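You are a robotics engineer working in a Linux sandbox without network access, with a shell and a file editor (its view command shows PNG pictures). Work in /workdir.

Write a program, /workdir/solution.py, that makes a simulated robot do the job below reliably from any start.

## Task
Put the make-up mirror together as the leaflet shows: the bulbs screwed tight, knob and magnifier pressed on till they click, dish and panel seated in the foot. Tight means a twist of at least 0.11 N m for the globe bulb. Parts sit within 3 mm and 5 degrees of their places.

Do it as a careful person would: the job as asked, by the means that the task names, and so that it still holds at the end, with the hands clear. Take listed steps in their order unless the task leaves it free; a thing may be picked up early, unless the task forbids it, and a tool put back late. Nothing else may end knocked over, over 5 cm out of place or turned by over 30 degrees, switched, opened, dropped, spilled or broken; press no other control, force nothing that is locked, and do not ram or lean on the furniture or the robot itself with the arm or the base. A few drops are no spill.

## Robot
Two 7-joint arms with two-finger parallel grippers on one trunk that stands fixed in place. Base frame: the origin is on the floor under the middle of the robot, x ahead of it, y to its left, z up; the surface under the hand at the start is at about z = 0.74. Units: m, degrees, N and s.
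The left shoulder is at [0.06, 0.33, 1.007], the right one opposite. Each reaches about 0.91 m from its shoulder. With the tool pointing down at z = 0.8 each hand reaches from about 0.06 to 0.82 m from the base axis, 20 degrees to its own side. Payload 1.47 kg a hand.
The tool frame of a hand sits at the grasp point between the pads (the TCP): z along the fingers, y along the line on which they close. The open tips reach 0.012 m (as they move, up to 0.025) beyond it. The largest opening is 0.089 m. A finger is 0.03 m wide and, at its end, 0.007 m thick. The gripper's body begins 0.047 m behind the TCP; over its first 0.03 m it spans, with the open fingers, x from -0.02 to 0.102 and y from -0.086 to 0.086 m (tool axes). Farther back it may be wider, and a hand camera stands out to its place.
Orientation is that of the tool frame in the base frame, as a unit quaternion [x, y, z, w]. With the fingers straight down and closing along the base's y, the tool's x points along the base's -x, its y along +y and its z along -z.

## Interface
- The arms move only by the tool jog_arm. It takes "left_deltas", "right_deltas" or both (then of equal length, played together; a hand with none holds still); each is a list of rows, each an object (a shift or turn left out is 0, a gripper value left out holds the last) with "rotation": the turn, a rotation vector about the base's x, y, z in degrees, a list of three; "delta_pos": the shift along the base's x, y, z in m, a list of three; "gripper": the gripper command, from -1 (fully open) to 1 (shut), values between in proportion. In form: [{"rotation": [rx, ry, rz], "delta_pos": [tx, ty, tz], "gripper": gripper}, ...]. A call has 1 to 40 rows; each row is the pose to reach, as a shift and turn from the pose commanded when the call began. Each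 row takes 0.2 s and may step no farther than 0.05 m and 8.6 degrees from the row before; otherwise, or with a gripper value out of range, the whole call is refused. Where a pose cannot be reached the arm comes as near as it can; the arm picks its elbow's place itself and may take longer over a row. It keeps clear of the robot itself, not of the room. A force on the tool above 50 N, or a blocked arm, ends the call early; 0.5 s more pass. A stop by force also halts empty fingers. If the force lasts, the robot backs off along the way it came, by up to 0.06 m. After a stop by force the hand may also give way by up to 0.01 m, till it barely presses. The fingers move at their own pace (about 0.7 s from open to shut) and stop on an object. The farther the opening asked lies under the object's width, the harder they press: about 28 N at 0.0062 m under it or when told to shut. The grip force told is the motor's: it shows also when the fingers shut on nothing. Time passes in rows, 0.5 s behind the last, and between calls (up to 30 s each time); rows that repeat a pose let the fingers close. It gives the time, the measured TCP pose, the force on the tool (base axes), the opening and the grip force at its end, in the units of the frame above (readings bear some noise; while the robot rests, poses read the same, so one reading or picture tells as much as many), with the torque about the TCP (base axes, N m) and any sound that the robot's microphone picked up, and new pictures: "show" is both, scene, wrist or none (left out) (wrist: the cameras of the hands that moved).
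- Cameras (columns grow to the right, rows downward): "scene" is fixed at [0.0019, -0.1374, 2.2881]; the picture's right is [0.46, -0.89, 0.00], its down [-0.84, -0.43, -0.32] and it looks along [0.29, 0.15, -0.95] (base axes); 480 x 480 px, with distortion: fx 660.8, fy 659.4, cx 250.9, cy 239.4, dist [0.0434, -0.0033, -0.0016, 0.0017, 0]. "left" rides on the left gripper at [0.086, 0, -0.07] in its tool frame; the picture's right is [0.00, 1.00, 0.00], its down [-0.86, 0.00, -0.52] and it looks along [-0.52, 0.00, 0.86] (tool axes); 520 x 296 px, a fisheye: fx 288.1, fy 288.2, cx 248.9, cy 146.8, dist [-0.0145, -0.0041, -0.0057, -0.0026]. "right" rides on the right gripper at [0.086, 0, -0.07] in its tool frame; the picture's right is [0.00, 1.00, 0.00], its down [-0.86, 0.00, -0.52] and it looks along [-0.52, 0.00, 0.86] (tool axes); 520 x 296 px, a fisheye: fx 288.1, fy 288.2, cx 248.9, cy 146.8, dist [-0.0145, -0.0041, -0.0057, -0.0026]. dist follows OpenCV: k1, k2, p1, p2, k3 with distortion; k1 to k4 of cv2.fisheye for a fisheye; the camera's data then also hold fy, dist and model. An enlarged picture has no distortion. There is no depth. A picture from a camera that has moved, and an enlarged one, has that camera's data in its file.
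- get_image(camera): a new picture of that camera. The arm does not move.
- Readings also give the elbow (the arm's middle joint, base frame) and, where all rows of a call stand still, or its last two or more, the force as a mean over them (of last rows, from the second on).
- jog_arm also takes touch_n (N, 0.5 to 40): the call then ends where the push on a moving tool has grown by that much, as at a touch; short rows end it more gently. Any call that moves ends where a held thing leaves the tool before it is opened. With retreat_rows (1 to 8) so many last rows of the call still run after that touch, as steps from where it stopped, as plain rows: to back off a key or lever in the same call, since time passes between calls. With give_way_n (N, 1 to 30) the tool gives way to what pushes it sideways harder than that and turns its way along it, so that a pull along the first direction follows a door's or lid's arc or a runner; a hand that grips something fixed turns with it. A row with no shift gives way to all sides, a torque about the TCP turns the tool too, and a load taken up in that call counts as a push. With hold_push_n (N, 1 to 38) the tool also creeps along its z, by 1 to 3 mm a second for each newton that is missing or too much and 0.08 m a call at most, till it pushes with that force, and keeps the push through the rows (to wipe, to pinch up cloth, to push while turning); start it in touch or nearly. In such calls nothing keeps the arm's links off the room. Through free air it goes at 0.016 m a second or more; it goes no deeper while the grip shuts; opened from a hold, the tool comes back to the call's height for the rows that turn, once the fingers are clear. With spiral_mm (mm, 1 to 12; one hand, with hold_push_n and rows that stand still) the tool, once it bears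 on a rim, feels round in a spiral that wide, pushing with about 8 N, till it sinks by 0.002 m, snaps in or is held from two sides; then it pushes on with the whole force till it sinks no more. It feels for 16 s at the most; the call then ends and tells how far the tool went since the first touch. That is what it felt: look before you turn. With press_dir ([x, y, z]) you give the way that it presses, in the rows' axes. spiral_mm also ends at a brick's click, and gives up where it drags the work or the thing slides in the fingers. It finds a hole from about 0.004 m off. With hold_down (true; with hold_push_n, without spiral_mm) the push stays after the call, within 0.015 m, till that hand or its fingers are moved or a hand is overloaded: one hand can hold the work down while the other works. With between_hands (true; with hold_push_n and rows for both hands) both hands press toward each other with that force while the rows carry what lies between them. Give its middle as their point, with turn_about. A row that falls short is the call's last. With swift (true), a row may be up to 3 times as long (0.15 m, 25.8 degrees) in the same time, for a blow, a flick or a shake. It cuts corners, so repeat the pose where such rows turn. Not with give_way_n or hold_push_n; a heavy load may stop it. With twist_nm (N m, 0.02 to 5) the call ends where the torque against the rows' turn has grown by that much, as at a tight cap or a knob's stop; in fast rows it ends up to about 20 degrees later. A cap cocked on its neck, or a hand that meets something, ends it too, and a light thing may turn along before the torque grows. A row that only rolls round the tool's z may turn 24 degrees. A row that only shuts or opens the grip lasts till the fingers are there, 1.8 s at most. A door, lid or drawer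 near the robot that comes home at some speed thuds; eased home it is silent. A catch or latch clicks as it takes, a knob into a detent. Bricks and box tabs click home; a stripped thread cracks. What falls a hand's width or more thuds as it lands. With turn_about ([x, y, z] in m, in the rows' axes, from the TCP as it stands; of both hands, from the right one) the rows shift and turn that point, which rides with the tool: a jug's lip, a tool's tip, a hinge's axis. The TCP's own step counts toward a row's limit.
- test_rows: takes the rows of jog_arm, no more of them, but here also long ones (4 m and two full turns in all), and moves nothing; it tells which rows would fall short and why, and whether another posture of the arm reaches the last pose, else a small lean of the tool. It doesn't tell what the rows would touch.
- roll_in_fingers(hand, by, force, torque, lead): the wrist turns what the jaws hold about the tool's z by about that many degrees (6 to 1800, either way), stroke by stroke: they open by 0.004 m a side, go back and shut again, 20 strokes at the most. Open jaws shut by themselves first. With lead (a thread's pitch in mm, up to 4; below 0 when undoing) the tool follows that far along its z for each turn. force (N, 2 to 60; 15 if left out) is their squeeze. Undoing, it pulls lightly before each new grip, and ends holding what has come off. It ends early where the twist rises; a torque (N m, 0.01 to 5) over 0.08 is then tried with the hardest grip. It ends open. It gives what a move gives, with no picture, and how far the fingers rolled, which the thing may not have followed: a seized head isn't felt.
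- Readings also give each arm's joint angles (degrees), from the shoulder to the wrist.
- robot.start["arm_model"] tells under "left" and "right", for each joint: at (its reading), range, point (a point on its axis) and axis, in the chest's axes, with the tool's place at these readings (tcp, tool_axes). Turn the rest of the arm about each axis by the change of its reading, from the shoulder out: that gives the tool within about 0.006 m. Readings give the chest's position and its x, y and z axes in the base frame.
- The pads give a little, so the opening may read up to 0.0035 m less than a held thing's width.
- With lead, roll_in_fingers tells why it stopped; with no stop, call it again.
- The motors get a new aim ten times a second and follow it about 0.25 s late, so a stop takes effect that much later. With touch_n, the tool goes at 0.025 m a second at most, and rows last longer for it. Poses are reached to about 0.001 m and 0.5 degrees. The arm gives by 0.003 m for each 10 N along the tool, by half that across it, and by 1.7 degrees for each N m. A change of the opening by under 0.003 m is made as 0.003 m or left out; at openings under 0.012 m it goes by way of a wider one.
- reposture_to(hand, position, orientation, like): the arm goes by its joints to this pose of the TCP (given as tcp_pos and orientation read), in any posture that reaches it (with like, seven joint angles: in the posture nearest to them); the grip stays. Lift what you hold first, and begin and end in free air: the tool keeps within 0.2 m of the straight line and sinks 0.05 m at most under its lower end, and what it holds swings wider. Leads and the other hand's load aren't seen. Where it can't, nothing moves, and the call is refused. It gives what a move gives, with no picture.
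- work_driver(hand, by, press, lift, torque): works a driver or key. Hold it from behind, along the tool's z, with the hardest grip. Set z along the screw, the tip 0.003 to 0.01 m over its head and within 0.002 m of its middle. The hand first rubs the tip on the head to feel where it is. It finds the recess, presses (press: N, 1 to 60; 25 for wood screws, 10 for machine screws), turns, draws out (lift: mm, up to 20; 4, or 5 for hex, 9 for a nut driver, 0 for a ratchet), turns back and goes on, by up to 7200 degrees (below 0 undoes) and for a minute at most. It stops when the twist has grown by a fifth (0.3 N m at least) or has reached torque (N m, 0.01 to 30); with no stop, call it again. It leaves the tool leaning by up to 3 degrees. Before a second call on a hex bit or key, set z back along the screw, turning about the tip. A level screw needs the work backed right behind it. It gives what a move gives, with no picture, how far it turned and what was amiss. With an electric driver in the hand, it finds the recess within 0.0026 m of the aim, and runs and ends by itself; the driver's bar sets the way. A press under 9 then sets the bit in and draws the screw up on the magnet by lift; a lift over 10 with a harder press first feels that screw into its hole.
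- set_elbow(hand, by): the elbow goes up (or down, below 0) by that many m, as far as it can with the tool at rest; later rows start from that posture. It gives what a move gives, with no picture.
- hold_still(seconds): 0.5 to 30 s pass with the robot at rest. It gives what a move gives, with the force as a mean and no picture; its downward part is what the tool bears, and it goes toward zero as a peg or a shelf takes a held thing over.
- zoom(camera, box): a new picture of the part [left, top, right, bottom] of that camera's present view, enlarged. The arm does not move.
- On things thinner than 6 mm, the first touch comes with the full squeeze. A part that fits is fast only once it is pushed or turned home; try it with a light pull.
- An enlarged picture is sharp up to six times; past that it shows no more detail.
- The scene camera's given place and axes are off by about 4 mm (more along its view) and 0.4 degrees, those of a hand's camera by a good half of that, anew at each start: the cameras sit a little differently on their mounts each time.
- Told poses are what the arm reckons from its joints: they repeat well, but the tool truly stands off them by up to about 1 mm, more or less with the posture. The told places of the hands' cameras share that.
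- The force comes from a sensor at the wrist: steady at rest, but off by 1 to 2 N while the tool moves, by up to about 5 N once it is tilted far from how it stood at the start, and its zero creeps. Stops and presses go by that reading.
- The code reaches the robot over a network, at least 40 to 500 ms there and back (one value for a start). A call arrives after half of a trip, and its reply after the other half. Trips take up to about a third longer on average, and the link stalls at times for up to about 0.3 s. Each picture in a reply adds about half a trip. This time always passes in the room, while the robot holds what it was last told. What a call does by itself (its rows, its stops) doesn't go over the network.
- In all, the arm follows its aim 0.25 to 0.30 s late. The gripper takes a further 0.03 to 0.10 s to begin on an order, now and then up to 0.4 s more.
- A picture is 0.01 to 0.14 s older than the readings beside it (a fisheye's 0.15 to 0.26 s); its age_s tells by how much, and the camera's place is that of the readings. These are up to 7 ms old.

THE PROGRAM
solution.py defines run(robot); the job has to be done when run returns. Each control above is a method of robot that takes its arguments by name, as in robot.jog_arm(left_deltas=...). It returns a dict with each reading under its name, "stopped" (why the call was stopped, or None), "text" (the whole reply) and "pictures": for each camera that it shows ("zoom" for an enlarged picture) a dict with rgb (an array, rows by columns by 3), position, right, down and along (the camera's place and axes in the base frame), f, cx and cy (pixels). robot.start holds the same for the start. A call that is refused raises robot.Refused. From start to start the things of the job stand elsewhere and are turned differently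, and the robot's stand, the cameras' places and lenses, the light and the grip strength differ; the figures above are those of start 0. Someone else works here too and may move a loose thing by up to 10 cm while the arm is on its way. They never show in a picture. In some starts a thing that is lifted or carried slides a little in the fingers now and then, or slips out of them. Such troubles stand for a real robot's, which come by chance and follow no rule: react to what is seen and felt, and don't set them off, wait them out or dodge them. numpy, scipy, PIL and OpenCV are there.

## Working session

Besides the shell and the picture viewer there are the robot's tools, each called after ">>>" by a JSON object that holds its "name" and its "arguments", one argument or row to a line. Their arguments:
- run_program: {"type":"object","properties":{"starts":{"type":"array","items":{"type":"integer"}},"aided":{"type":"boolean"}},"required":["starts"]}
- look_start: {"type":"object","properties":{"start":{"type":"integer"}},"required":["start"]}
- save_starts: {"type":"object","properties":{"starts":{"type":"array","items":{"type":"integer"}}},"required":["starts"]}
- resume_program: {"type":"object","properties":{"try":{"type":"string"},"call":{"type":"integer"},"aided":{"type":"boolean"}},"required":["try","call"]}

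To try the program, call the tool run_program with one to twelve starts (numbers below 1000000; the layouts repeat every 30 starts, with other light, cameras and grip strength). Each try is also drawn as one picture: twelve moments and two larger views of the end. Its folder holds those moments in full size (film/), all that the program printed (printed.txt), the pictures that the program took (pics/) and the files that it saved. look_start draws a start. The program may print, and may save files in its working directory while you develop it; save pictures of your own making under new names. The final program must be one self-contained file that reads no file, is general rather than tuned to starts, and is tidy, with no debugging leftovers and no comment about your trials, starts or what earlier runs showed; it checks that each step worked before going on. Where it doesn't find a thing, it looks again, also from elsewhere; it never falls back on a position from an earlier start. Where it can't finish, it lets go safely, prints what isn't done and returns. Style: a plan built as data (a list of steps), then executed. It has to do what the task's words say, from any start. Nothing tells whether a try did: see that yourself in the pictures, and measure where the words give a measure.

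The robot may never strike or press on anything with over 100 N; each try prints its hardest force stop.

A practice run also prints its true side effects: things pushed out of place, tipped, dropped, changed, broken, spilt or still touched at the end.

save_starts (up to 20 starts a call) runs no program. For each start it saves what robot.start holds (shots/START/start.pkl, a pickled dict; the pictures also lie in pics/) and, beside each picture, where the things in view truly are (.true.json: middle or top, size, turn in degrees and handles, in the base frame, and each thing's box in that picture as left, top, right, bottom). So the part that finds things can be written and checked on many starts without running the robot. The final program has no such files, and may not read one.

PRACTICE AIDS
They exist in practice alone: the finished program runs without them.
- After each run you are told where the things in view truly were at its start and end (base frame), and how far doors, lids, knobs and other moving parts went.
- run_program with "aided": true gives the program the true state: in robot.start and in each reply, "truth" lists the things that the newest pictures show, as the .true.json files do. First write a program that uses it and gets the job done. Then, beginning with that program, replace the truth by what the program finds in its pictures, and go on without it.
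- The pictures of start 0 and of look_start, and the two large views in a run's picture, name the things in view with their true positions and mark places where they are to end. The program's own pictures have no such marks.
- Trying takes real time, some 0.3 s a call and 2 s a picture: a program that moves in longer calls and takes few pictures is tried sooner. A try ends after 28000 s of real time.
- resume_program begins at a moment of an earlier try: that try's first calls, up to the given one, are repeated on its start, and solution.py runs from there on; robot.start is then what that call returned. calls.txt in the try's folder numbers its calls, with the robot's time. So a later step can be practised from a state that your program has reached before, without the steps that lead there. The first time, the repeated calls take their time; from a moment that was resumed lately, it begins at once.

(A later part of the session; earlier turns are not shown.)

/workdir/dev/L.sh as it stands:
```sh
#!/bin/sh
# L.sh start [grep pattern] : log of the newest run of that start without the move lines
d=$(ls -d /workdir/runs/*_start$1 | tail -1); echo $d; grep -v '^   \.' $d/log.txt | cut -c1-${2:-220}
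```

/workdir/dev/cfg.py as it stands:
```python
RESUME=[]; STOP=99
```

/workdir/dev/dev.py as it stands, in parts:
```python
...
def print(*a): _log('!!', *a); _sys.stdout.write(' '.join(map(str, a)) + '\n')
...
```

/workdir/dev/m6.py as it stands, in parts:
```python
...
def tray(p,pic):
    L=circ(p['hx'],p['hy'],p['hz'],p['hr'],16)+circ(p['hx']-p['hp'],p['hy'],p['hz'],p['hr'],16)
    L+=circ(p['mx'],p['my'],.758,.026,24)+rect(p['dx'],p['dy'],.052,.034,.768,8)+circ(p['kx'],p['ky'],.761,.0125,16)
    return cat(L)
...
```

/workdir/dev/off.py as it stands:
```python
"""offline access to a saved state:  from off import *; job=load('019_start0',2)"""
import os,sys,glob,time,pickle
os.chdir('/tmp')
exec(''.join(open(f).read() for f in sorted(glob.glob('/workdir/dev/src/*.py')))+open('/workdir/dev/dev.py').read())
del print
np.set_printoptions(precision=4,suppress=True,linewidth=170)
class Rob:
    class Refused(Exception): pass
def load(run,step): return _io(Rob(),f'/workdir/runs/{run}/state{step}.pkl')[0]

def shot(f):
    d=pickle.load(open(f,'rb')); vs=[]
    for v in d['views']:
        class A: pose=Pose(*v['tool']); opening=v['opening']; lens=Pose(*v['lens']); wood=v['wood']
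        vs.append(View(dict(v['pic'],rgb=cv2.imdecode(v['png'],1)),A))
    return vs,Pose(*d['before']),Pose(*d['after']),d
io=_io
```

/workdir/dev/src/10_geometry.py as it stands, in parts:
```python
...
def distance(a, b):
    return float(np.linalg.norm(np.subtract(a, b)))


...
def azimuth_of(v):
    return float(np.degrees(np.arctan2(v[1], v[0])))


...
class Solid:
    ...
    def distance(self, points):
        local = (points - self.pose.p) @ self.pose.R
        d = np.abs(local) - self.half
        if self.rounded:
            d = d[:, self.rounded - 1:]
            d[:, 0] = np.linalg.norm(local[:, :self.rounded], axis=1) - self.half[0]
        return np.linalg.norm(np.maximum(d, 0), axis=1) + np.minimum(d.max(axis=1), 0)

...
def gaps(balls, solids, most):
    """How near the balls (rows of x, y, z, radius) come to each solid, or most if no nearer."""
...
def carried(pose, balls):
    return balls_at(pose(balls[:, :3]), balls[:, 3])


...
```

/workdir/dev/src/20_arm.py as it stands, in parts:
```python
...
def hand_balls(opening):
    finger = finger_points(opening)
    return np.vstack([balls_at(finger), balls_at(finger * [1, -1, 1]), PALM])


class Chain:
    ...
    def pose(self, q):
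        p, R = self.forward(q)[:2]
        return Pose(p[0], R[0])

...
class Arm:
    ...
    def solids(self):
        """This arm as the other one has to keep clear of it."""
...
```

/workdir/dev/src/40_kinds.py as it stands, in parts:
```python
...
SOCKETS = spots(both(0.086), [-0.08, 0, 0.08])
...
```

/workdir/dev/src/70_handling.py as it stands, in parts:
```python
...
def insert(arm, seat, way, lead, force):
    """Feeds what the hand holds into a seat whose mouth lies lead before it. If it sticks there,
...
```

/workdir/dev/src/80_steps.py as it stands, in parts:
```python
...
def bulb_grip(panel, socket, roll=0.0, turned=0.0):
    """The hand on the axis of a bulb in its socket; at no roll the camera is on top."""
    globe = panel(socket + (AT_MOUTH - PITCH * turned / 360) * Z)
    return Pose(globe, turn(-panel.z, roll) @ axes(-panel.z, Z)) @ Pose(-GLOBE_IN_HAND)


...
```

```bash
cd /workdir/dev; cat src/60_looking.py src/70_handling.py
```

```text
# -------------------------------------------------------------------------------- looking

VIEWPOINTS = [      # the hand, where its camera goes and what it looks at
    ("left", (0.33, 0.36), (0.44, 0.36)), ("right", (0.33, -0.2), (0.45, -0.2)),
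    ("left", (0.38, 0.24), (0.64, 0.14)), ("right", (0.48, -0.2), (0.58, -0.22)),
    ("right", (0.36, 0.04), (0.48, 0.08)), ("right", (0.25, -0.26), (0.3, -0.3)),
    ("left", (0.45, 0.4), (0.58, 0.36)), ("right", (0.5, -0.05), (0.7, 0.0)),
    ("right", (0.45, -0.3), (0.62, -0.38)), ("right", (0.27, 0.0), (0.3, 0.08))]
EYE_LEVEL = 1.16


class Job:
    """The two arms, the room and how far the work has come."""

    def __init__(self, robot):
        self.room = Room()
        self.left, self.right = (Arm(robot, side, self.room) for side in ("left", "right"))
        self.left.other, self.right.other = self.right, self.left
        self.work_place = None      # where the foot is to stand
        self.foot_placed = False    # whether it has been stood there
        self.steadied = False       # whether the left hand holds the mirror by its top
        self.unloaded = None        # the force that this hand read before it took hold
        self.in_socket = {}         # the bulb that each socket has taken
        reach = np.vstack([self.right.chain.link_balls(self.right.q),
                           carried(self.right.pose, self.right.balls())])
        self.room.wall = min(self.room.wall, (reach[:, 1] - reach[:, 3]).min() - 0.012)

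    def screens(self, arm, thing):
        """What may stand between this arm's camera and the thing."""
        carried_along = [other for other in self.room.things if other.carrier is thing]
        low = [self.room.foam, self.room.tray]
        return (self.room.bodies([thing, *low, *carried_along], 0.002) + arm.other.solids()
                + [solid for other in carried_along for solid in other.solids(0.001)])

    def look(self, arm, thing, earlier=()):
        """Finds a lying thing again in an enlarged picture of where it should be."""
        room, before = self.room, thing.pose
        view, screens = arm.view(thing.corners()), self.screens(arm, thing)
        if thing.kind is not BULB:
            pose = room.identify(thing, view, before.p, 0.012, screens, expected=True)
        else:
            pose = room.find_globe(view, before.p, screens)
            if pose and not room.stands(pose):
                pose = room.orient(pose, before.R, [*earlier, view], screens)
        if not pose:
            thing.lose()
            raise Trouble(f"the {thing.name} is not where it was")
        turns = np.arange(0, 360, thing.kind.period or 360)
        thing.put(min((pose @ spun(by) for by in turns),
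                      key=lambda option: angle_between(option.x, before.x)))
        return view

    def sight(self, arm, thing, views, slack, drifts=()):
        """The best fit of a thing that is held or mounted: where it is thought to be, unless a
        wider search, also from places to which it may have drifted, matches clearly better."""
        screens = self.screens(arm, thing)
        close = fit(thing.kind, thing.pose, views, slack, 0.001, screens)
        wide = max((fit(thing.kind, guess, views, slack, max(slack[:3]), screens)
                    for guess in (thing.pose, *drifts)), key=lambda found: found.evidence)
        return wide if wide.match > close.match + 0.04 else close

    def measure(self, arm, thing, views, slack, drifts=()):
        """Corrects the pose of a thing that is held or mounted, from pictures."""
        found = self.sight(arm, thing, views, slack, drifts)
        if found.match < 0.5:
            if thing in (self.room.foot, self.room.tray):
                thing.lose()
            raise Trouble(f"the {thing.name} is not seen clearly")
        thing.put(found.pose, thing.carrier)

    def align(self, arm, thing, view):
        """Shifts a view's camera till the thing shows where it is thought to be, so that whatever
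        is measured in this view is right against that thing."""
        found = self.sight(arm, thing, [view], [0.003, 0.003, 0.003, 0.3, 0.3, 1])
        if found.match < 0.5:
            raise Trouble(f"the {thing.name} is not seen clearly")
        view.camera = thing.pose @ found.pose.inv() @ view.camera
        return view

    def confirm(self, arm, thing):
        """Makes sure that a part sits where it has been put."""
        found = self.sight(arm, thing, [arm.view(thing.corners())], [0.003, 0.003, 0.001, 1, 1, 2])
        if found.match < 0.45 or distance(found.pose.p, thing.pose.p) > 0.004:
            thing.lose()
            raise Trouble(f"the {thing.name} does not sit in its place")

    def check_hand(self, arm):
        """Makes sure that the hand still holds its thing, and sees how that sits in it."""
        thing = arm.held
        if not arm.holds():
            raise Trouble(f"the {thing.name} has left the fingers")
        slack = [0.003, 0.003, 0.003, 4, 4, 2 * bool(thing.kind.period)]
        self.measure(arm, thing, [arm.view(thing.corners())], slack, arm.slips(6))


def survey(job, arm, place, target):
    """Looks down on the target from about that place, and notes the missing things there."""
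    room = job.room
    if abs(place[1] - arm.other.pose.p[1]) < 0.36 and not (job.steadied or arm.other.held):
        arm.other.park()
    offsets = (0, 0), (-0.08, 0), (0, -0.1), (0, 0.1), (-0.1, -0.15)
    try:
        arm.aim_camera(np.array([*target, TABLE]),
                       [(30 * np.hypot(*by), np.array([*np.add(place, by), EYE_LEVEL]))
                        for by in offsets])
    except NoRoom:
        return
    if arm.wood is None:
        arm.calibrate()
        arm.wood = arm.view().wood
    view, tray = arm.view(), room.tray
    if arm is job.right and not tray.lost:
        tray.put(room.identify(tray, view, tray.pose.p, 0.1, job.screens(arm, tray)) or tray.pose)
    take_stock(job, arm, view, target)
    if arm is job.right and not tray.lost:
        room.find_wall(view)


def search(job):
    """Looks from one place after another till nothing is missing, first where it was last."""
    room = job.room
    last = [("left" if thing is room.panel else "right", *(thing.pose.p[:2] - [[0.1, 0], [0, 0]]))
            for thing in room.missing() if thing.local]
    for side, place, target in last + VIEWPOINTS:
        arm = getattr(job, side)
        if room.missing() and not (arm is job.left and (job.steadied or arm.held)):
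            survey(job, arm, place, target)
    names = [thing.name for thing in room.missing()]
    if names:
        for thing in room.loose():      # one of them may have been taken for another
            thing.lose()
        raise Trouble("not found: " + ", ".join(names))


def look_over(job, thing):
    """Looks at a lying part from aside, and at what lies round it, since bulbs roll."""
    arm, middle = job.right, thing.pose.p
    across = azimuth_of(thing.pose.z) + 90 if thing.kind is BULB else 180
    arm.aim_camera(middle, [(abs(off) / 40 + (rise - 55) / 15 * (thing.kind is BULB),
                             middle + 0.24 * heading(across + side + off, rise))
                            for side, off, rise in product((0, 180), (0, 35, -35), (55, 75))],
                   range(0, 360, 45))
    whole = arm.view()
    for other in job.room.neighbours(thing):
        if whole.shows(other.corners(0)).mean() > 0.7:
            with suppress(Trouble):
                job.look(arm, other)
    take_stock(job, arm, whole, middle[:2])
    if job.room.missing():
        raise Trouble(f"the {job.room.missing()[0].name} is not where it was")
    return job.look(arm, thing)


def take_stock(job, arm, view, target):
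    """Finds as many of the missing things as show in a picture; small ones may also have come
    to lie on the foot or on the panel's rest."""
    room, absent = job.room, set()
    for thing in room.missing():
        kind, screens = thing.kind, job.screens(arm, thing)
        if kind in absent or kind.small and (room.tray.lost or arm is job.left):
            continue
        areas = [([*target, TABLE + kind.height + 0.012 * (kind is BULB)],
                  (0.42, 0.3) if kind is LEAFLET else (0.25, 0.32))]
        if kind.small and thing.local:
            areas += [([*base.pose.p[:2], room.floor_at(base.pose.p) + kind.height], 0.1)
                      for base in (room.foot, room.foam) if not base.lost]
        poses = (room.identify(thing, view, *area, screens) for area in areas)
        pose = next(filter(None, poses), None)
        if pose:
            thing.put(pose)
            if kind.small and not (kind is BULB and room.stands(pose)):
                with suppress(Trouble):
                    job.look(arm, thing)
        if thing.lost:
            absent.add(kind)
    if room.foam.lost and not room.panel.lost:
        room.foam.put(room.panel.pose)


# ------------------------------------------------------------------------------- handling

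WIDTHS = {KNOB: 0.025, DISH: 0.034, MAGNIFIER: 0.052, BULB: 0.033}


def corrected(job, arm, target, pose, earlier=()):
    """Looks at the target once more and returns the pose, planned for it, as it has to be now."""
    planned = target.pose
    job.look(arm, target, earlier)
    now, is_round = target.pose, not target.kind.period
    if not is_near(planned, now, 0.005, 15 if is_round else 4):
        raise Trouble(f"the {target.name} lies otherwise than it did")
    return pose.shifted(now.p - planned.p) if is_round else now @ planned.inv() @ pose


def reach(arm, goal, thing):
    """Feels its way to the goal, on which nothing is to be met."""
    arm.aim = arm.pose
    if arm.touch(goal.p - arm.pose.p, 5) and distance(goal.p, arm.pose.p) > 0.002:
        raise Trouble(f"the fingers met something on their way to the {thing.name}")


def close_on(arm, thing, near, grip, width):
    """Goes on from the near pose to the grip and takes hold of the thing there."""
    arm.settle_at(grip.shifted(near))
    reach(arm, grip, thing)
    try:
        arm.grip(width)
    except Trouble:
        thing.lose()
        raise
    thing.lay = thing.pose
    arm.take_over(thing)


def take(job, thing, grips, earlier=()):
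    """Picks a small part up with the right hand, in the best of the ways that grips offers."""
    arm = job.right
    widths = [WIDTHS[thing.kind]] + [0.052] * (thing.kind is DISH)
    for width, spare in product(widths, (0.014, 0.007)):
        try:
            _, near, grip = arm.go(grips(job, thing, width), width + spare, [thing])
        except NoRoom:
            continue
        reach(arm, near, thing)
        close_on(arm, thing, near.p - grip.p, corrected(job, arm, thing, grip, earlier), width)
        arm.shift(0.02 * Z, step=0.01)
        return arm.withdraw()
    raise NoRoom(f"there is no room to grip the {thing.name}")


def fetch(job, thing, grips):
    """Picks a small part up; lays its neighbours aside first if they leave no room."""
    earlier = [] if job.room.stands(thing.pose) else [look_over(job, thing)]
    for neighbour in job.room.neighbours(thing):
        try:
            return take(job, thing, grips, earlier)
        except NoRoom:
            with suppress(NoRoom):
                take(job, neighbour, steep_grips if neighbour.kind is BULB else flat_grips)
        if job.right.held:
            lay_down(job)
    take(job, thing, grips, earlier)


def lay_down(job):
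    """Lays what the right hand holds on a free part of the table, tilted as it lay; a bulb with
    its thread lowered and with room for the hand behind its globe."""
    arm, room, thing = job.right, job.room, job.right.held
    job.check_hand(arm)
    R, rise = thing.lay.R, 90 - angle_between(thing.lay.z, Z)
    if thing.kind is BULB and rise > 0:
        R = turn(heading(azimuth_of(thing.lay.z) + 90), min(40, rise + 10)) @ R
    height = TABLE + 0.001 + (carried(Pose(R=R), thing.kind.balls()) @ [0, 0, -1, 1]).max()
    places = [Pose([*room.tray.pose.p[:2] + (x, y), height], turn(Z, by) @ R)
              for x, y, by in product(np.arange(-0.06, 0.22, 0.03), np.arange(-0.26, 0.02, 0.03),
                                      range(0, 360, 45))]
    options, hand, solids = [], hand_balls(0.047), room.solids([thing])
    for place, free in zip(places, room.clearances(thing, places)):
        grip = place @ thing.local.inv()
        later = leaning_grip(place, max(20, angle_between(place.z, -Z) - 36), 1, 0.006)
        if free > 0.012 and place.p[1] > room.wall + 0.1:
            cramped = thing.kind is BULB and gap(carried(later, hand), solids[1:]) < 0.008
            cost = 100 * max(0.0, 0.045 - free) + 5 * cramped
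            options.append((cost, [grip.shifted(0.04 * Z), grip]))
    grip = arm.go(options)[-1]
    arm.settle_at(grip.shifted(0.006 * Z))
    arm.touch(-0.009 * Z, 2.5, step=0.001)
    arm.release()
    arm.withdraw()


def way_in(grip, back=None):
    """The poses by which a grip is reached: to look from, to feel on from, and the grip."""
    back = -grip.z if back is None else back
    return [grip.shifted(0.065 * back), grip.shifted(0.03 * back), grip]


def flat_grips(job, thing, width):
    """Grips from above, the deeper and the more central the better."""
    if thing.kind is DISH:
        azimuths = azimuth_of(thing.pose.x) + np.array([0, 180]) + 90 * (width > 0.04)
    else:
        azimuths = range(0, 360, 15)
    deepest = {KNOB: 0.0125, DISH: 0.014, MAGNIFIER: 0.0105}[thing.kind]
    for azimuth, less, aside, across in product(
            azimuths, (0, 0.003, 0.0055), (0, 0.005, -0.005, 0.01, -0.01), (0, 0.002, -0.002)):
        offset = Pose([aside, across, deepest - less - fingertip(width)])
        yield (400 * less + 4e4 * aside ** 2 + 800 * abs(across),
               way_in(Pose(thing.pose.p, axes(-Z, heading(azimuth))) @ offset))


def upright_grips(job, bulb, width):
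    """Grips of a standing bulb along its axis, or leaning a little where it is cramped."""
    for azimuth, lean in product(range(0, 360, 15), (0, 7, -7, 14, -14)):
        R = turn(heading(azimuth + 90), lean) @ axes(-Z, heading(azimuth))
        yield 0.3 * abs(lean), way_in(Pose(bulb.pose.p, R) @ Pose(-GLOBE_IN_HAND))


def leaning_grip(bulb, lean, side, low, swing=0, roll=0):
    """A grip of a lying bulb from behind its globe, near the lower corner of the pads."""
    azimuth = azimuth_of(bulb.z)
    R = (turn(Z, swing) @ turn(heading(azimuth), roll)
         @ axes(heading(azimuth, lean - 90), side * heading(azimuth, lean)))
    return Pose(bulb.p, R) @ Pose([side * low, 0, -0.014 - low / 2])


def into_holder(room, in_hand, drops=(0.003,)):
    """The ways to stand a bulb that sits so in the hand into a free hole of the holder; it is let
    go so far above its rest as one of the drops says."""
    taken = [bulb.pose.p for bulb in room.bulbs if not bulb.carrier]
    for hole, azimuth, drop in product(room.holes(), range(0, 360, 30), drops):
        if all(distance(hole, middle) > 0.02 for middle in taken):
            grip = Pose(hole + drop * Z, axes(-Z, heading(azimuth))) @ in_hand.inv()
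            near_mirror = max(0.0, 0.1 - gap(balls_at(hole), room.panel.solids(), 0.1))
            yield (40 * near_mirror + 700 * drop,
                   [grip.shifted(0.04 * Z), grip.shifted(-0.02 * grip.z), grip])


def leaning_grips(job, bulb, width):
    """Grips of a lying bulb from which it can be stood into the holder."""
    tilt = angle_between(bulb.pose.z, -Z)
    hand, solids = hand_balls(width + 0.007), job.room.solids([bulb])
    for (off_axis, side), low, swing, roll in product(
            ((0, 1), (20, 1), (30, 1), (38, 1), (45, 1), (20, -1), (40, -1), (50, -1), (58, -1)),
            (0.003, 0.006, 0.009), (0, 13, -13), (0, 15, -15)):
        grip = leaning_grip(bulb.pose, tilt - off_axis, side, low, swing, roll)
        if (tilt - off_axis > -10 and gap(carried(grip, hand), solids, 0.002) > 0.001
                and any(gap(carried(poses[-1], hand), solids, 0.003) > 0.002
                        for _, poses in into_holder(job.room, grip.inv() @ bulb.pose))):
            cost = 0.04 * off_axis + (side < 0) + 0.05 * (abs(swing) + abs(roll))
            yield cost + 100 * low + 2 * (low > 0.007), way_in(grip, unit(Z - grip.z))


def steep_grips(job, bulb, width):
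    """Steep grips of a lying bulb, only good for laying it down elsewhere. Rolled and shallow,
    they keep one finger above a rim beside the bulb."""
    for lean, side, low, swing, roll, less in product((0, 15, -15, -30), (1, -1), (0.003, 0.009),
                                                      (0, 13, -13), (0, 15, -15, 24, -24), (0, 1)):
        grip = leaning_grip(bulb.pose, lean, side, low, swing, roll)
        grip = grip.shifted(-less * (0.007 - low / 2) * grip.z)
        yield 0.03 * (abs(lean) + abs(swing) + abs(roll)) + 100 * low + 2 * less, way_in(grip)


def stand_up(job, bulb):
    """Moves a lying bulb into the holder, where it can be gripped along its axis."""
    arm, room, tray = job.right, job.room, job.room.tray
    try:
        if arm.held is not bulb:
            take(job, bulb, leaning_grips, [look_over(job, bulb)])
        job.check_hand(arm)
        _, behind, grip = arm.go(into_holder(room, bulb.local, (0.003, 0.006)))
    except NoRoom:
        if arm.held is not bulb:
            fetch(job, bulb, steep_grips)
        return lay_down(job)
    seat = tray.pose.inv() @ grip @ bulb.local
    job.measure(arm, tray, [arm.view()], [0.004, 0.004, 0, 0, 0, 2])
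    job.check_hand(arm)
    if insert(arm, tray.pose @ seat, -Z, STANDING + 0.01 - seat.p[2], 2.5) > 0.003:
        raise Trouble("the bulb does not go into the holder")
    arm.release(by=0.007)
    arm.line(behind, step=0.01)
    arm.withdraw()
    bulb.put(Pose(tray.pose([*seat.p[:2], STANDING]), THREAD_DOWN))


def insert(arm, seat, way, lead, force):
    """Feeds what the hand holds into a seat whose mouth lies lead before it. If it sticks there,
    pushes harder and then feels round for the mouth. Returns by how much it stays short."""
    def short():
        return (seat.p - arm.held.pose.p) @ way

    def feed():
        arm.touch((short() + 0.003) * way, force, step=0.001 + lead / 30)

    arm.settle_at((seat @ arm.held.local.inv()).shifted(-(lead + 0.004) * way))
    free = arm.force
    feed()
    if short() > 0.0015:
        arm.push(8, rows=int(5 + 400 * lead), press_dir=way.tolist())
        if short() > max(0.0025, 0.6 * lead):
            arm.push(9, rows=3, spiral_mm=4, press_dir=way.tolist())
        arm.bear(free - 3 * way, 2.0)
        if short() > 0.004:
            feed()
    return short()
```

```bash
cd /workdir/dev; sed -n 120,200p src/20_arm.py; cat dev.py
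```

```text
        q = q[good & (self.slack(q) > 4)]
        return q[np.unique(np.round(q, 1) + 0.0, axis=0, return_index=True)[1]]

    def link_balls(self, q):
        """Balls round the upper arm, elbow, forearm and wrist; the joints bulge outward."""
        _, _, points, directions = self.forward(q)
        shoulder, elbow, wrist = points[0, [1, 3, 5]]
        at_shoulder, at_elbow, at_wrist = np.sign(shoulder[1]) * directions[0, [1, 3, 5]]
        along = unit(directions[0, 4] * (directions[0, 4] @ (wrist - elbow)))
        root, neck = wrist - 0.26 * along, wrist - 0.125 * along
        return np.vstack([
            balls_at(np.linspace(shoulder, points[0, 2], 5)[1:], 0.058),
            balls_at(np.linspace(shoulder - 0.09 * at_shoulder, (shoulder + elbow) / 2, 3), 0.06),
            balls_at(np.linspace(elbow, elbow + 0.085 * at_elbow, 3), 0.055),
            balls_at(np.linspace(elbow + 0.085 * at_elbow, root + 0.04 * at_elbow, 3)[1:], 0.052),
            balls_at(np.linspace(root, neck, 4), 0.052),
            balls_at(np.linspace(neck + 0.03 * at_wrist, wrist + 0.07 * at_wrist, 3), 0.042),
            balls_at(np.linspace(wrist, wrist + 0.035 * at_wrist, 2), 0.047)])


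class Arm:
    """One arm: its readings, its camera and its moves."""

    def __init__(self, robot, side, room):
        self.robot, self.side, self.room = robot, side, room
        self.chain = Chain(robot.start, side)
        self.first_picture = robot.start["pictures"][side]
        self.column = drum(0.07, (0, self.chain.points[0, 2]), self.chain.points[0, :2])
        self.wood = None                # the table's tints as this camera sees them
        self.lens = Pose()              # how the camera truly sits, against its told place
        self.held = None                # the thing that it carries
        self.width = 0.0                # how wide that is between the pads
        self.way_out = None             # the free pose from which it went in among things
        self.snaps = 0                  # how many catches it has heard
        self.still = True               # whether the robot has rested since it last moved
        self.chosen = None              # the end of the way that it chose last
        self.failed = []                # the ends of ways on which the present step has failed
        self.other = None
        self.read(robot.start)
        self.aim = self.pose            # the pose last commanded

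    def read(self, reply):
        own = {key[len(self.side) + 1:]: value for key, value in reply.items()
               if key.startswith(self.side + "_")}
        self.pose = Pose(own["tcp_pos"], Rotation.from_quat(own["orientation"]).as_matrix())
        self.q = np.radians(own["joint angles"])
        self.force, self.torque = np.array(own["wrist_force"]), np.array(own["torque"])
        self.opening = own["width"]

    def call(self, control, **arguments):
        try:
            reply = getattr(self.robot, control)(**arguments)
        except self.robot.Refused as refusal:
            raise Trouble(f"{control} was refused: {refusal}") from None
        if self.side + "_tcp_pos" in reply:
            self.read(reply)
            self.other.read(reply)
        self.still = self.other.still = control not in ("jog_arm", "reposture_to")
        self.snaps += "snap" in reply["text"].partition("heard:")[2]
        return reply

    def rest(self, seconds=0.5):
        return self.call("hold_still", seconds=seconds)

    # Straight moves.

    def play(self, rows, **options):
        """Plays rows of (pose, opening or None). Returns the reply of the last call."""
        for first in range(0, len(rows), 40):
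            deltas = []
            for pose, opening in rows[first:first + 40]:
                deltas.append({"delta_pos": (pose.p - self.aim.p).tolist(),
                               "rotation": self.aim.turn_to(pose).tolist()})
                if opening is not None:
                    deltas[-1]["gripper"] = float(np.clip(1 - 2 * opening / FULL_OPENING, -1, 1))
            reply = self.call("jog_arm", **{self.side + "_deltas": deltas}, **options)
            if "out of reach" in reply["text"]:
                self.aim = self.pose
                raise Trouble(f"the {self.side} hand fell short of a pose")
            if reply["stopped"]:
                self.aim = self.pose


# ======== development harness (not part of the final program)
import pickle as _pk, sys as _sys, types as _ty, time as _tm, os as _os, traceback as _tb
_LOG = open('log.txt', 'w', buffering=1)
_N = [0, 0.0]; _TR = [None]
def _log(*a): _LOG.write(' '.join(map(str, a)) + '\n')
def _f(v, k=4): return '[' + ' '.join(f'{x:.{k}f}' for x in np.ravel(v)) + ']'
_call0 = Arm.call
def _call(self, control, **k):
    try: r = _call0(self, control, **k)
    except Trouble as e:
        _log('   REFUSED', e, _f(np.degrees(self.q), 0), _f(k.get('like', []), 0), _f(k.get('position', []), 3)); raise
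    _TR[0] = r.get('truth', _TR[0])
    _N[0] += 1; _N[1] = r.get('clock', _N[1])
    if control in ('jog_arm', 'reposture_to'):
        ex = [l[:200] for l in r['text'].split('\n') if l and not l.startswith(('left_', 'right_', 'chest', 'clock', 'stops so')) and 'allow a turn' not in l and 'as much as was asked' not in l] + ['STOP'] * bool(r['stopped'])
        o = {a: (round(b, 3) if isinstance(b, float) else b) for a, b in k.items() if a not in ('hand', 'position', 'orientation', 'like', 'left_deltas', 'right_deltas', 'press_dir')}
        _log(f'   .{_N[0]} {_N[1]:.0f}s {self.side[0]} {control[:3]}', _f(self.pose.p), f'w{self.opening:.4f} F', _f(self.force, 1), f'Tz{self.torque @ self.pose.z:.2f}', _f(np.degrees(self.q), 0) if control[0] == 'r' else f'j7 {np.degrees(self.q[6]):.0f}', o or '', *ex)
    return r
Arm.call = _call
def _overlay(name, views, thing):
    for i, v in enumerate(views):
        im = (255 * (v.rgb[..., ::-1] / 255) ** .7).astype(np.uint8).copy()
        P, T = thing.kind.outline(v, thing.pose); body = thing.kind.body; P = thing.pose(P); P = P[v.shows(P, [b.moved(thing.pose) for b in body])]
        for p in v.pixels(P): cv2.circle(im, (int(p[0] * 16), int(p[1] * 16)), 14, (0, 255, 0), -1, cv2.LINE_AA, 4)
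        cv2.imwrite(f'v{_N[0]:04d}_{name}_{thing.name}{i}.jpg', im)
_fit0 = fit; _last = []
def fit(outline, guess, views, *a, **k):
    f = _fit0(outline, guess, views, *a, **k); _last.append((f, views)); del _last[:-20]; return f
def _wrap(name):
    f0 = getattr(Job, name)
    def f(self, arm, thing, *a, **k):
        before = thing.pose; del _last[:]; ok = 'FAIL'
        try:
            r = f0(self, arm, thing, *a, **k); ok = ''; return r
        finally:
            d = (arm.pose.R.T if thing.carrier is arm else np.eye(3))
            _log(f'  {name} {ok} #{_N[0]} {thing.name}', _f(thing.pose.p), 'd', _f(1000 * d @ (thing.pose.p - before.p), 1), 'rot', _f(d @ before.turn_to(thing.pose), 1) if thing.kind.period else _f(thing.pose.z, 2), 'm', _f([x[0].match for x in _last[:6]], 2), 'seen', _f([x[0].seen for x in _last[:1]], 2))
            if _last:
                _overlay(name + ok, _last[-1][1], thing)
                _pk.dump(dict(before=(before.p, before.R), after=(thing.pose.p, thing.pose.R), held=thing.carrier is arm, truth=_TR[0], views=[dict(png=cv2.imencode('.png', v.picture['rgb'])[1], pic={k: x for k, x in v.picture.items() if k != 'rgb'}, tool=(v.tool.p, v.tool.R), opening=v.opening, lens=(arm.lens.p, arm.lens.R), wood=v.wood) for v in _last[-1][1]]), open(f'p{_N[0]:04d}_{name}_{thing.name}.pkl', 'wb'))
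    setattr(Job, name, f)
_wrap('look'); _wrap('measure'); _wrap('confirm')
_rate0 = Arm.rate
def _rate(self, options, *a, **k):
    t = _tm.time(); options = list(options); r = _rate0(self, options, *a, **k)
    if len(options) > 40 or r[0] > 8: _log(f'  rate {_sys._getframe(1).f_back and _sys._getframe(2).f_code.co_name} {len(options)} options cost {r[0]:.1f} {_tm.time() - t:.1f}s', *([_f(r[1][-1].z, 2), _f(r[1][-1].x, 2)] if r[1] else []))
    return r
Arm.rate = _rate
_stock0 = take_stock
def take_stock(job, arm, view, target):
    t = _tm.time(); m = job.room.missing(); _stock0(job, arm, view, target)
    if m: _log(f'  stock {_tm.time() - t:.0f}s wall {job.room.wall:.3f}', *[f'{x.name} {_f(x.pose.p, 3)} {azimuth_of(x.pose.z if x.kind is BULB else x.pose.x):.0f}' for x in m if not x.lost])
_i0 = insert
def insert(arm, seat, way, lead, force):
    n = _N[0]; s = _i0(arm, seat, way, lead, force); d = arm.held.pose.p - seat.p
    _log(f'  insert {arm.held.name} lead {lead:.3f} short {1000 * s:.1f} lateral', _f(1000 * (d - (d @ way) * way), 1), 'calls', _N[0] - n); return s
_t0 = tighten
def tighten(job, bulb, socket):
    _t0(job, bulb, socket); _log(f'  tight after {bulb.turned:.0f}')
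def print(*a): _log('!!', *a); _sys.stdout.write(' '.join(map(str, a)) + '\n')
_KINDS = {n: v for n, v in globals().items() if isinstance(v, Kind)}
def _io(robot, name, job=None):
    m = _ty.ModuleType(Job.__module__); m.__dict__.update(globals()); keep = _sys.modules.get(Job.__module__); _sys.modules[Job.__module__] = m
    class P(_pk.Pickler):
        def persistent_id(s, o): return 'robot' if o is robot else next((n for n, v in _KINDS.items() if v is o), None) if isinstance(o, Kind) else None
    class U(_pk.Unpickler):
        def persistent_load(s, i): return robot if i == 'robot' else _KINDS[i]
        def find_class(s, mod, n): return globals()[n] if n in globals() and isinstance(globals()[n], type) and not mod.startswith(('numpy', 'scipy')) else super().find_class(mod, n)
    try:
        if job is None: return U(open(name, 'rb')).load()
        P(open(name, 'wb')).dump(job)
    finally:
        if keep: _sys.modules[Job.__module__] = keep
exec(open('/workdir/dev/cfg.py').read())
_run0, _attempt0, _Job0 = run, attempt, Job
def attempt(job, step):
    i = PLAN.index(step)
    if RESUME and not RESUME[1] <= i <= (RESUME[2:] or [99])[0] or i > STOP: return True
    _io(job.right.robot, f'state{i}.pkl', (job, _N[0]))
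    _log(f'== step {i} {step.name} at call {_N[0]} {_N[1]:.0f}s real {_tm.time() - _T0:.0f}')
    return _attempt0(job, step)
def run(robot):
    global _T0
    _T0 = _tm.time()
    global RESUME
    if RESUME:
        saved = [(r, *_io(robot, f'/workdir/runs/{r[0]}/state{r[1]}.pkl')) for r in RESUME]
        RESUME, job, _N[0] = min(saved, key=lambda s: distance(s[1].right.pose.p, robot.start['right_tcp_pos']) + distance(s[1].left.pose.p, robot.start['left_tcp_pos']))
        def init(self, robot):
            self.__dict__.update(job.__dict__)
            for a in (self.left, self.right): a.read(robot.start)
        Job.__init__ = init
    try: _run0(robot)
    except Exception: _log(_tb.format_exc()); raise
    _log(f'== end {_N[0]} calls {_N[1]:.0f}s real {_tm.time() - _T0:.0f}')
```

```bash
cd /workdir/dev; cat > /tmp/t1.py <<'EOF'
import sys; sys.path.insert(0,'/workdir/dev')
from off import *
job=load('031_start15',13)
room=job.room; arm=job.right
panel=room.panel.pose
print('panel',panel.p,azimuth_of(panel.z),'tray',room.tray.pose.p,azimuth_of(room.tray.pose.x),'mag',room.magnifier.pose.p)
hand=hand_balls(0.04)
bulb=job.in_socket[3]
names=[]
for t in (*room.things,room.foam):
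    if t is bulb: continue
    for i,s in enumerate(t.solids()): names.append((t.name+str(i),s))
for s in room.solids()[:3]: names.append(('fixed',s))
for s in job.left.solids(): names.append(('left',s))
for sock in (3,0):
  print('socket',sock)
  for roll in range(-180,181,10):
    out=[]
    for turned in (0,1080):
        g=gaps(carried(bulb_grip(panel,SOCKETS[sock],roll,turned),hand),[s for _,s in names],0.06)
        if sock==0:
            g[[i for i,(n,s) in enumerate(names) if n.startswith('bulb') and distance(s.pose.p,job.in_socket[0].pose.p)<0.04]]=1
        i=np.argsort(g)[:2]
        out.append(' '.join(f'{names[k][0]}:{g[k]*1000:.1f}' for k in i))
    print(roll,out)
EOF
python3 /tmp/t1.py; ./L.sh 15 | sed -n '/step 12/,/step 13/p' | head -60
```

```text
panel [0.4717 0.1669 0.8959] -159.4877654321566 tray [ 0.3889 -0.1133  0.757 ] 2.741828105922414 mag [ 0.4669 -0.1464  0.758 ]
socket 3
-180 ['fixed:-39.2 knob0:12.5', 'fixed:-39.2 knob0:12.5']
-170 ['fixed:-37.8 knob1:14.0', 'fixed:-37.8 panel0:13.3']
-160 ['fixed:-33.6 tray3:15.6', 'fixed:-33.6 panel0:13.3']
-150 ['fixed:-26.7 foot0:14.2', 'fixed:-26.8 panel0:13.3']
-140 ['fixed:-17.4 foot0:9.2', 'fixed:-17.5 foot0:8.4']
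-130 ['fixed:-6.0 foot0:4.8', 'fixed:-6.0 foot0:2.9']
-120 ['foot0:3.9 fixed:7.3', 'foot0:1.1 fixed:7.3']
-110 ['foot0:3.8 fixed:8.1', 'foot0:0.5 fixed:8.0']
-100 ['foot0:3.9 fixed:6.1', 'foot0:1.2 fixed:6.0']
-90 ['foot0:4.8 fixed:6.2', 'foot0:3.0 fixed:6.2']
-80 ['foot0:3.9 fixed:6.1', 'foot0:1.1 fixed:6.0']
-70 ['foot0:3.8 fixed:8.1', 'foot0:0.5 fixed:8.0']
-60 ['foot0:3.9 fixed:12.1', 'foot0:1.1 fixed:12.1']
-50 ['foot0:4.8 tray3:9.8', 'foot0:2.9 knob0:10.3']
-40 ['foot0:7.0 knob0:9.7', 'foot0:4.9 knob0:9.7']
-30 ['knob0:10.3 foot0:10.6', 'foot0:9.6 knob0:10.3']
-20 ['knob0:9.6 knob1:10.2', 'knob0:9.6 knob1:10.2']
-10 ['knob1:10.3 knob0:10.4', 'knob1:10.3 knob0:10.4']
0 ['knob0:12.5 knob1:12.8', 'knob0:12.5 knob1:12.8']
10 ['knob1:14.0 knob0:14.2', 'panel0:13.3 knob1:14.0']
20 ['tray3:15.6 tray4:15.6', 'panel0:13.3 tray3:15.7']
30 ['foot0:14.2 tray3:15.6', 'panel0:13.3 foot0:14.2']
40 ['foot0:9.2 tray3:12.1', 'foot0:8.4 panel0:13.3']
50 ['foot0:4.8 tray3:12.1', 'foot0:2.9 panel0:13.3']
60 ['foot0:3.9 fixed:12.1', 'foot0:1.1 fixed:12.1']
70 ['foot0:3.8 fixed:8.1', 'foot0:0.5 fixed:8.0']
80 ['foot0:3.9 fixed:6.1', 'foot0:1.2 fixed:6.0']
90 ['foot0:4.8 fixed:6.2', 'foot0:3.0 fixed:6.2']
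100 ['foot0:3.9 fixed:6.1', 'foot0:1.1 fixed:6.0']
110 ['foot0:3.8 tray0:5.0', 'foot0:0.5 tray0:4.9']
120 ['tray0:-9.7 tray1:3.3', 'tray0:-9.7 foot0:1.1']
130 ['tray0:-23.0 tray1:-10.0', 'tray0:-23.0 tray1:-10.0']
140 ['tray1:-21.4 fixed:-17.4', 'tray1:-21.5 tray3:-19.5']
150 ['fixed:-26.7 tray1:-18.3', 'fixed:-26.8 tray1:-16.6']
160 ['fixed:-33.6 tray1:-3.1', 'fixed:-33.6 tray1:-1.1']
170 ['fixed:-37.8 knob1:10.3', 'fixed:-37.8 knob1:10.3']
180 ['fixed:-39.2 knob0:12.5', 'fixed:-39.2 knob0:12.5']
socket 0
-180 ['fixed:-39.3 dish0:9.1', 'fixed:-39.4 dish0:9.1']
-170 ['fixed:-37.9 dish0:4.7', 'fixed:-38.0 dish0:4.7']
-160 ['fixed:-33.7 dish0:4.5', 'fixed:-33.8 dish0:4.5']
-150 ['fixed:-26.9 dish0:0.9', 'fixed:-26.9 dish0:0.9']
-140 ['fixed:-17.6 dish0:1.4', 'fixed:-17.6 dish0:1.4']
-130 ['fixed:-6.1 dish0:1.5', 'fixed:-6.2 dish0:1.5']
-120 ['dish0:0.8 foot0:3.9', 'dish0:0.8 foot0:1.1']
-110 ['foot0:3.8 dish0:4.6', 'foot0:0.5 dish0:4.6']
-100 ['foot0:3.9 dish0:4.6', 'foot0:1.2 dish0:4.6']
-90 ['foot0:4.8 fixed:6.1', 'foot0:3.0 fixed:6.0']
-80 ['foot0:3.9 fixed:5.9', 'foot0:1.1 fixed:5.9']
-70 ['foot0:3.8 fixed:7.9', 'foot0:0.5 fixed:7.9']
-60 ['foot0:3.9 fixed:12.0', 'foot0:1.1 fixed:12.0']
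-50 ['foot0:4.8 fixed:18.0', 'foot0:2.9 panel0:13.3']
-40 ['foot0:9.3 fixed:19.9', 'foot0:8.5 panel0:13.3']
-30 ['foot0:14.2 fixed:17.2', 'panel0:13.3 foot0:14.2']
-20 ['fixed:16.0 dish0:16.9', 'panel0:13.3 fixed:16.0']
-10 ['dish0:13.0 fixed:16.5', 'dish0:13.0 panel0:13.3']
0 ['dish0:9.1 fixed:18.7', 'dish0:9.1 panel0:13.3']
10 ['dish0:4.7 fixed:16.5', 'dish0:4.7 panel0:13.3']
20 ['dish0:4.5 foot0:15.3', 'dish0:4.5 panel0:13.3']
30 ['dish0:0.9 foot0:10.6', 'dish0:0.9 foot0:9.5']
40 ['dish0:1.4 foot0:7.0', 'dish0:1.4 foot0:4.9']
50 ['dish0:1.5 foot0:4.8', 'dish0:1.5 foot0:2.9']
60 ['dish0:0.8 foot0:3.9', 'dish0:0.8 foot0:1.1']
70 ['foot0:3.8 dish0:4.6', 'foot0:0.5 dish0:4.6']
80 ['foot0:3.9 dish0:4.6', 'foot0:1.2 dish0:4.6']
90 ['foot0:4.8 fixed:6.1', 'foot0:3.0 fixed:6.0']
100 ['foot0:3.9 fixed:5.9', 'foot0:1.1 fixed:5.9']
110 ['foot0:3.8 fixed:7.9', 'foot0:0.5 fixed:7.9']
120 ['foot0:3.9 fixed:7.2', 'foot0:1.1 fixed:7.1']
130 ['fixed:-6.1 foot0:4.8', 'fixed:-6.2 foot0:2.9']
140 ['fixed:-17.6 foot0:9.3', 'fixed:-17.6 foot0:8.5']
150 ['fixed:-26.9 foot0:14.2', 'fixed:-26.9 panel0:13.3']
160 ['fixed:-33.7 dish0:16.9', 'fixed:-33.8 panel0:13.3']
170 ['fixed:-37.9 dish0:13.0', 'fixed:-38.0 dish0:13.0']
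180 ['fixed:-39.3 dish0:9.1', 'fixed:-39.4 dish0:9.1']
== step 12 screw in bulb 6 at call 712 1121s real 1635
  rate aim_camera 96 options cost 1.1 0.1s [0.59 -0.69 -0.42] [0.40 -0.20 0.90]
  look  #716 bulb [0.3822 -0.3108 0.7565] d [0.0 -0.2 0.0] rot [0.84 0.54 0.04] m [0.39 0.41 0.42 0.32 0.33 0.63] seen [1.00]
  rate take 33 options cost inf 1.0s
  rate take 33 options cost 15.8 1.1s [0.67 0.20 -0.72] [-0.53 -0.55 -0.65]
  look  #721 bulb [0.3822 -0.3107 0.7566] d [-0.0 0.1 0.1] rot [0.82 0.56 0.07] m [0.37 0.42 0.37 0.37 0.34 0.76] seen [1.00]
  measure  #728 bulb [0.3609 -0.3160 0.8167] d [-2.0 0.1 1.9] rot [0.82 0.57 0.07] m [0.85 0.85 0.85 0.57 0.20 0.85] seen [0.78]
  rate stand_up 144 options cost 4.1 1.1s [0.55 0.57 -0.61] [0.43 0.43 0.79]
   REFUSED reposture_to was refused: it found no way there; nothing moved [6 -32 2 176 135 10 17] [32 -10 0 162 154 26 -164] [0.373 -0.113 0.829]
  measure  #732 tray [0.3889 -0.1133 0.7570] d [1.2 0.5 0.0] rot [0.0 -0.0 0.1] m [0.93 0.92] seen [0.66]
  measure  #733 bulb [0.3870 -0.0989 0.8241] d [1.1 -0.0 -0.2] rot [-0.00 0.00 -1.00] m [0.93 0.93 0.93 0.93 0.93 0.93] seen [0.78]
  insert bulb lead 0.007 short -3.4 lateral [0.7 1.0 0.0] calls 5
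  rate take 120 options cost 1.1 0.4s [0.00 0.00 -1.00] [-0.97 -0.26 0.00]
  look  #746 bulb [0.3899 -0.0964 0.7795] d [1.8 2.0 -0.0] rot [0.00 0.00 -1.00] m [0.82 0.80 0.82 0.80 0.80 0.80] seen [1.00]
  measure  #754 bulb [0.3881 -0.0983 0.8425] d [-0.2 0.1 1.3] rot [0.02 -0.00 -1.00] m [0.78 0.79 0.78 0.78 0.40 0.78] seen [0.85]
   REFUSED reposture_to was refused: it found no way there; nothing moved [28 -0 16 138 -28 59 -167] [81 36 -15 137 -131 79 -165] [0.434 0.060 0.817]
  measure  #759 panel [0.4713 0.1662 0.8958] d [-0.5 0.5 -0.8] rot [-0.0 -0.0 -0.0] m [0.89 0.89] seen [0.13]
  measure  #760 bulb [0.4502 0.0655 0.8170] d [0.1 0.1 -0.2] rot [0.94 0.34 0.00] m [0.80 0.81 0.83 0.83 0.25 0.83] seen [0.85]
  insert bulb lead 0.004 short -1.3 lateral [0.0 -0.1 -0.3] calls 3
!! screw in bulb 6: the hand has no room to turn the bulb
  rate aim_camera 48 options cost 1.2 0.2s [0.83 0.46 -0.33] [0.56 -0.67 0.48]
  rate aim_camera 48 options cost 0.9 0.2s [0.32 0.38 -0.87] [-0.89 -0.20 -0.41]
  measure  #783 panel [0.4716 0.1667 0.8961] d [0.3 0.5 0.4] rot [-0.0 0.4 0.1] m [0.82 0.82 0.82 0.30 0.34] seen [0.45]
!! screw in bulb 6: the hand has no room to turn the bulb
  rate aim_camera 48 options cost 1.5 0.3s [0.74 0.56 -0.37] [0.67 -0.62 0.41]
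  rate aim_camera 48 options cost 1.0 0.1s [0.27 0.61 -0.75] [-0.96 0.17 -0.21]
  measure  #792 panel [0.4715 0.1667 0.8961] d [-0.0 0.0 -0.1] rot [-0.0 -0.1 0.1] m [0.81 0.81 0.81 0.25 0.30] seen [0.46]
!! screw in bulb 6: the hand has no room to turn the bulb
  rate aim_camera 48 options cost 1.4 0.3s [0.83 0.46 -0.33] [0.56 -0.67 0.48]
  rate aim_camera 48 options cost 0.9 0.1s [0.32 0.38 -0.87] [-0.89 -0.20 -0.41]
  measure  #801 panel [0.4720 0.1670 0.8958] d [0.4 0.2 -0.2] rot [0.0 0.1 0.1] m [0.85 0.85 0.85 0.24 0.36] seen [0.41]
!! screw in bulb 6: the hand has no room to turn the bulb
  rate aim_camera 48 options cost 1.4 0.3s [0.83 0.46 -0.33] [0.56 -0.67 0.48]
  rate aim_camera 48 options cost 0.9 0.2s [0.32 0.39 -0.87] [-0.89 -0.20 -0.41]
  measure  #810 panel [0.4717 0.1669 0.8959] d [-0.3 -0.1 0.1] rot [0.0 -0.0 -0.1] m [0.82 0.82 0.82 0.25 0.35] seen [0.44]
  tight after 987
== step 13 put the magnifier on its peg at call 968 1461s real 2166
```

```bash
cd /workdir/runs; grep -h -o "^!!.*" */log.txt | sed 's/bulb [0-9]/bulb N/; s/0\.[0-9]* m/X m/g' | cut -c1-140 | sort | uniq -c | sort -rn | head -60; echo; grep -l -i "left the\|leaves the\|slipped" */log.txt | wc -l; grep -i -H "has left\|leaves the\|slipped\|no longer" */log.txt | cut -c1-230 | head -50
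```

```text
     39 !! The mirror is put together.
     32 !! screw in bulb N: the bulb is not where it was
     16 !! screw in bulb N: there is no room to grip the bulb
     16 !! screw in bulb N: there is no clear way for the right arm
     12 !! stand the foot facing the robot: the foot is not where it was
     11 !! find the parts: not found: magnifier
     10 !! screw in bulb N: reposture_to was refused: it found no way there; nothing moved
      8 !! steady the mirror: the left hand has no room
      8 !! stand the foot facing the robot: the right hand has no room
      8 !! seat the dish: there is no room to grip the dish
      8 !! screw in bulb N: the right hand has no room
      8 !! find the parts: no clear way for the right arm
      7 !! seat the dish: not found: dish
      7 !! screw in bulb N: the bulb lies otherwise than it did
      5 !! seat the dish: the foot is not where it was
      5 !! seat the dish: the bulb is not where it was
      4 !! seat the panel: the panel does not go into its slot
      4 !! seat the dish: reposture_to was refused: it found no way there; nothing moved
      4 !! screw in bulb N: the hand has no room to turn the bulb
      4 !! Not done: seat the dish; seat the panel; steady the mirror; screw in bulb N; screw in bulb 2; screw in bulb 3; screw in bulb 4; screw in 
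      4 !! Not done: screw in bulb N; screw in bulb 2; screw in bulb 3; screw in bulb 4; screw in bulb 5; screw in bulb 6; put the magnifier on its 
      3 !! seat the panel: the panel is not seen clearly
      3 !! Not done: screw in bulb N; screw in bulb 6; put the magnifier on its peg; press the magnifier till it clicks
      3 !! Not done: screw in bulb N; screw in bulb 5; screw in bulb 6; put the magnifier on its peg; press the magnifier till it clicks
      2 !! seat the dish: the dish does not go into its place
      2 !! put the knob on its shaft: the knob does not go into its place
      2 !! put the knob on its shaft: the fingers met something on their way to the knob
      2 !! Not done: stand the foot facing the robot; put the knob on its shaft; press the knob till it clicks; seat the dish; seat the panel; stead
      2 !! Not done: find the parts; stand the foot facing the robot; put the knob on its shaft; press the knob till it clicks; seat the dish; seat 
      1 !! stand the foot facing the robot: the left hand was stopped: stopped in row 1 (left hand): the held thing left the tool; the commanded pos
      1 !! stand the foot facing the robot: the fingers met something on their way to the foot
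      1 !! seat the dish: the right hand fell short of a pose
      1 !! seat the dish: the foot lies otherwise than it did
      1 !! seat the dish: the dish is not where it was
      1 !! seat the dish: the dish does not sit in its place
      1 !! screw in bulb N: the fingers stopped at X m, not at X m
      1 !! screw in bulb N: the bulb's thread does not take
      1 !! put the knob on its shaft: the knob is not where it was
      1 !! find the parts: the left camera does not see its fingers clearly
      1 !! Not done: steady the mirror; screw in bulb N; screw in bulb 2; screw in bulb 3; screw in bulb 4; screw in bulb 5; screw in bulb 6; put th
      1 !! Not done: screw in bulb N; put the magnifier on its peg; press the magnifier till it clicks
      1 !! Not done: put the knob on its shaft; press the knob till it clicks; seat the dish; seat the panel; steady the mirror; screw in bulb N; sc

1
```

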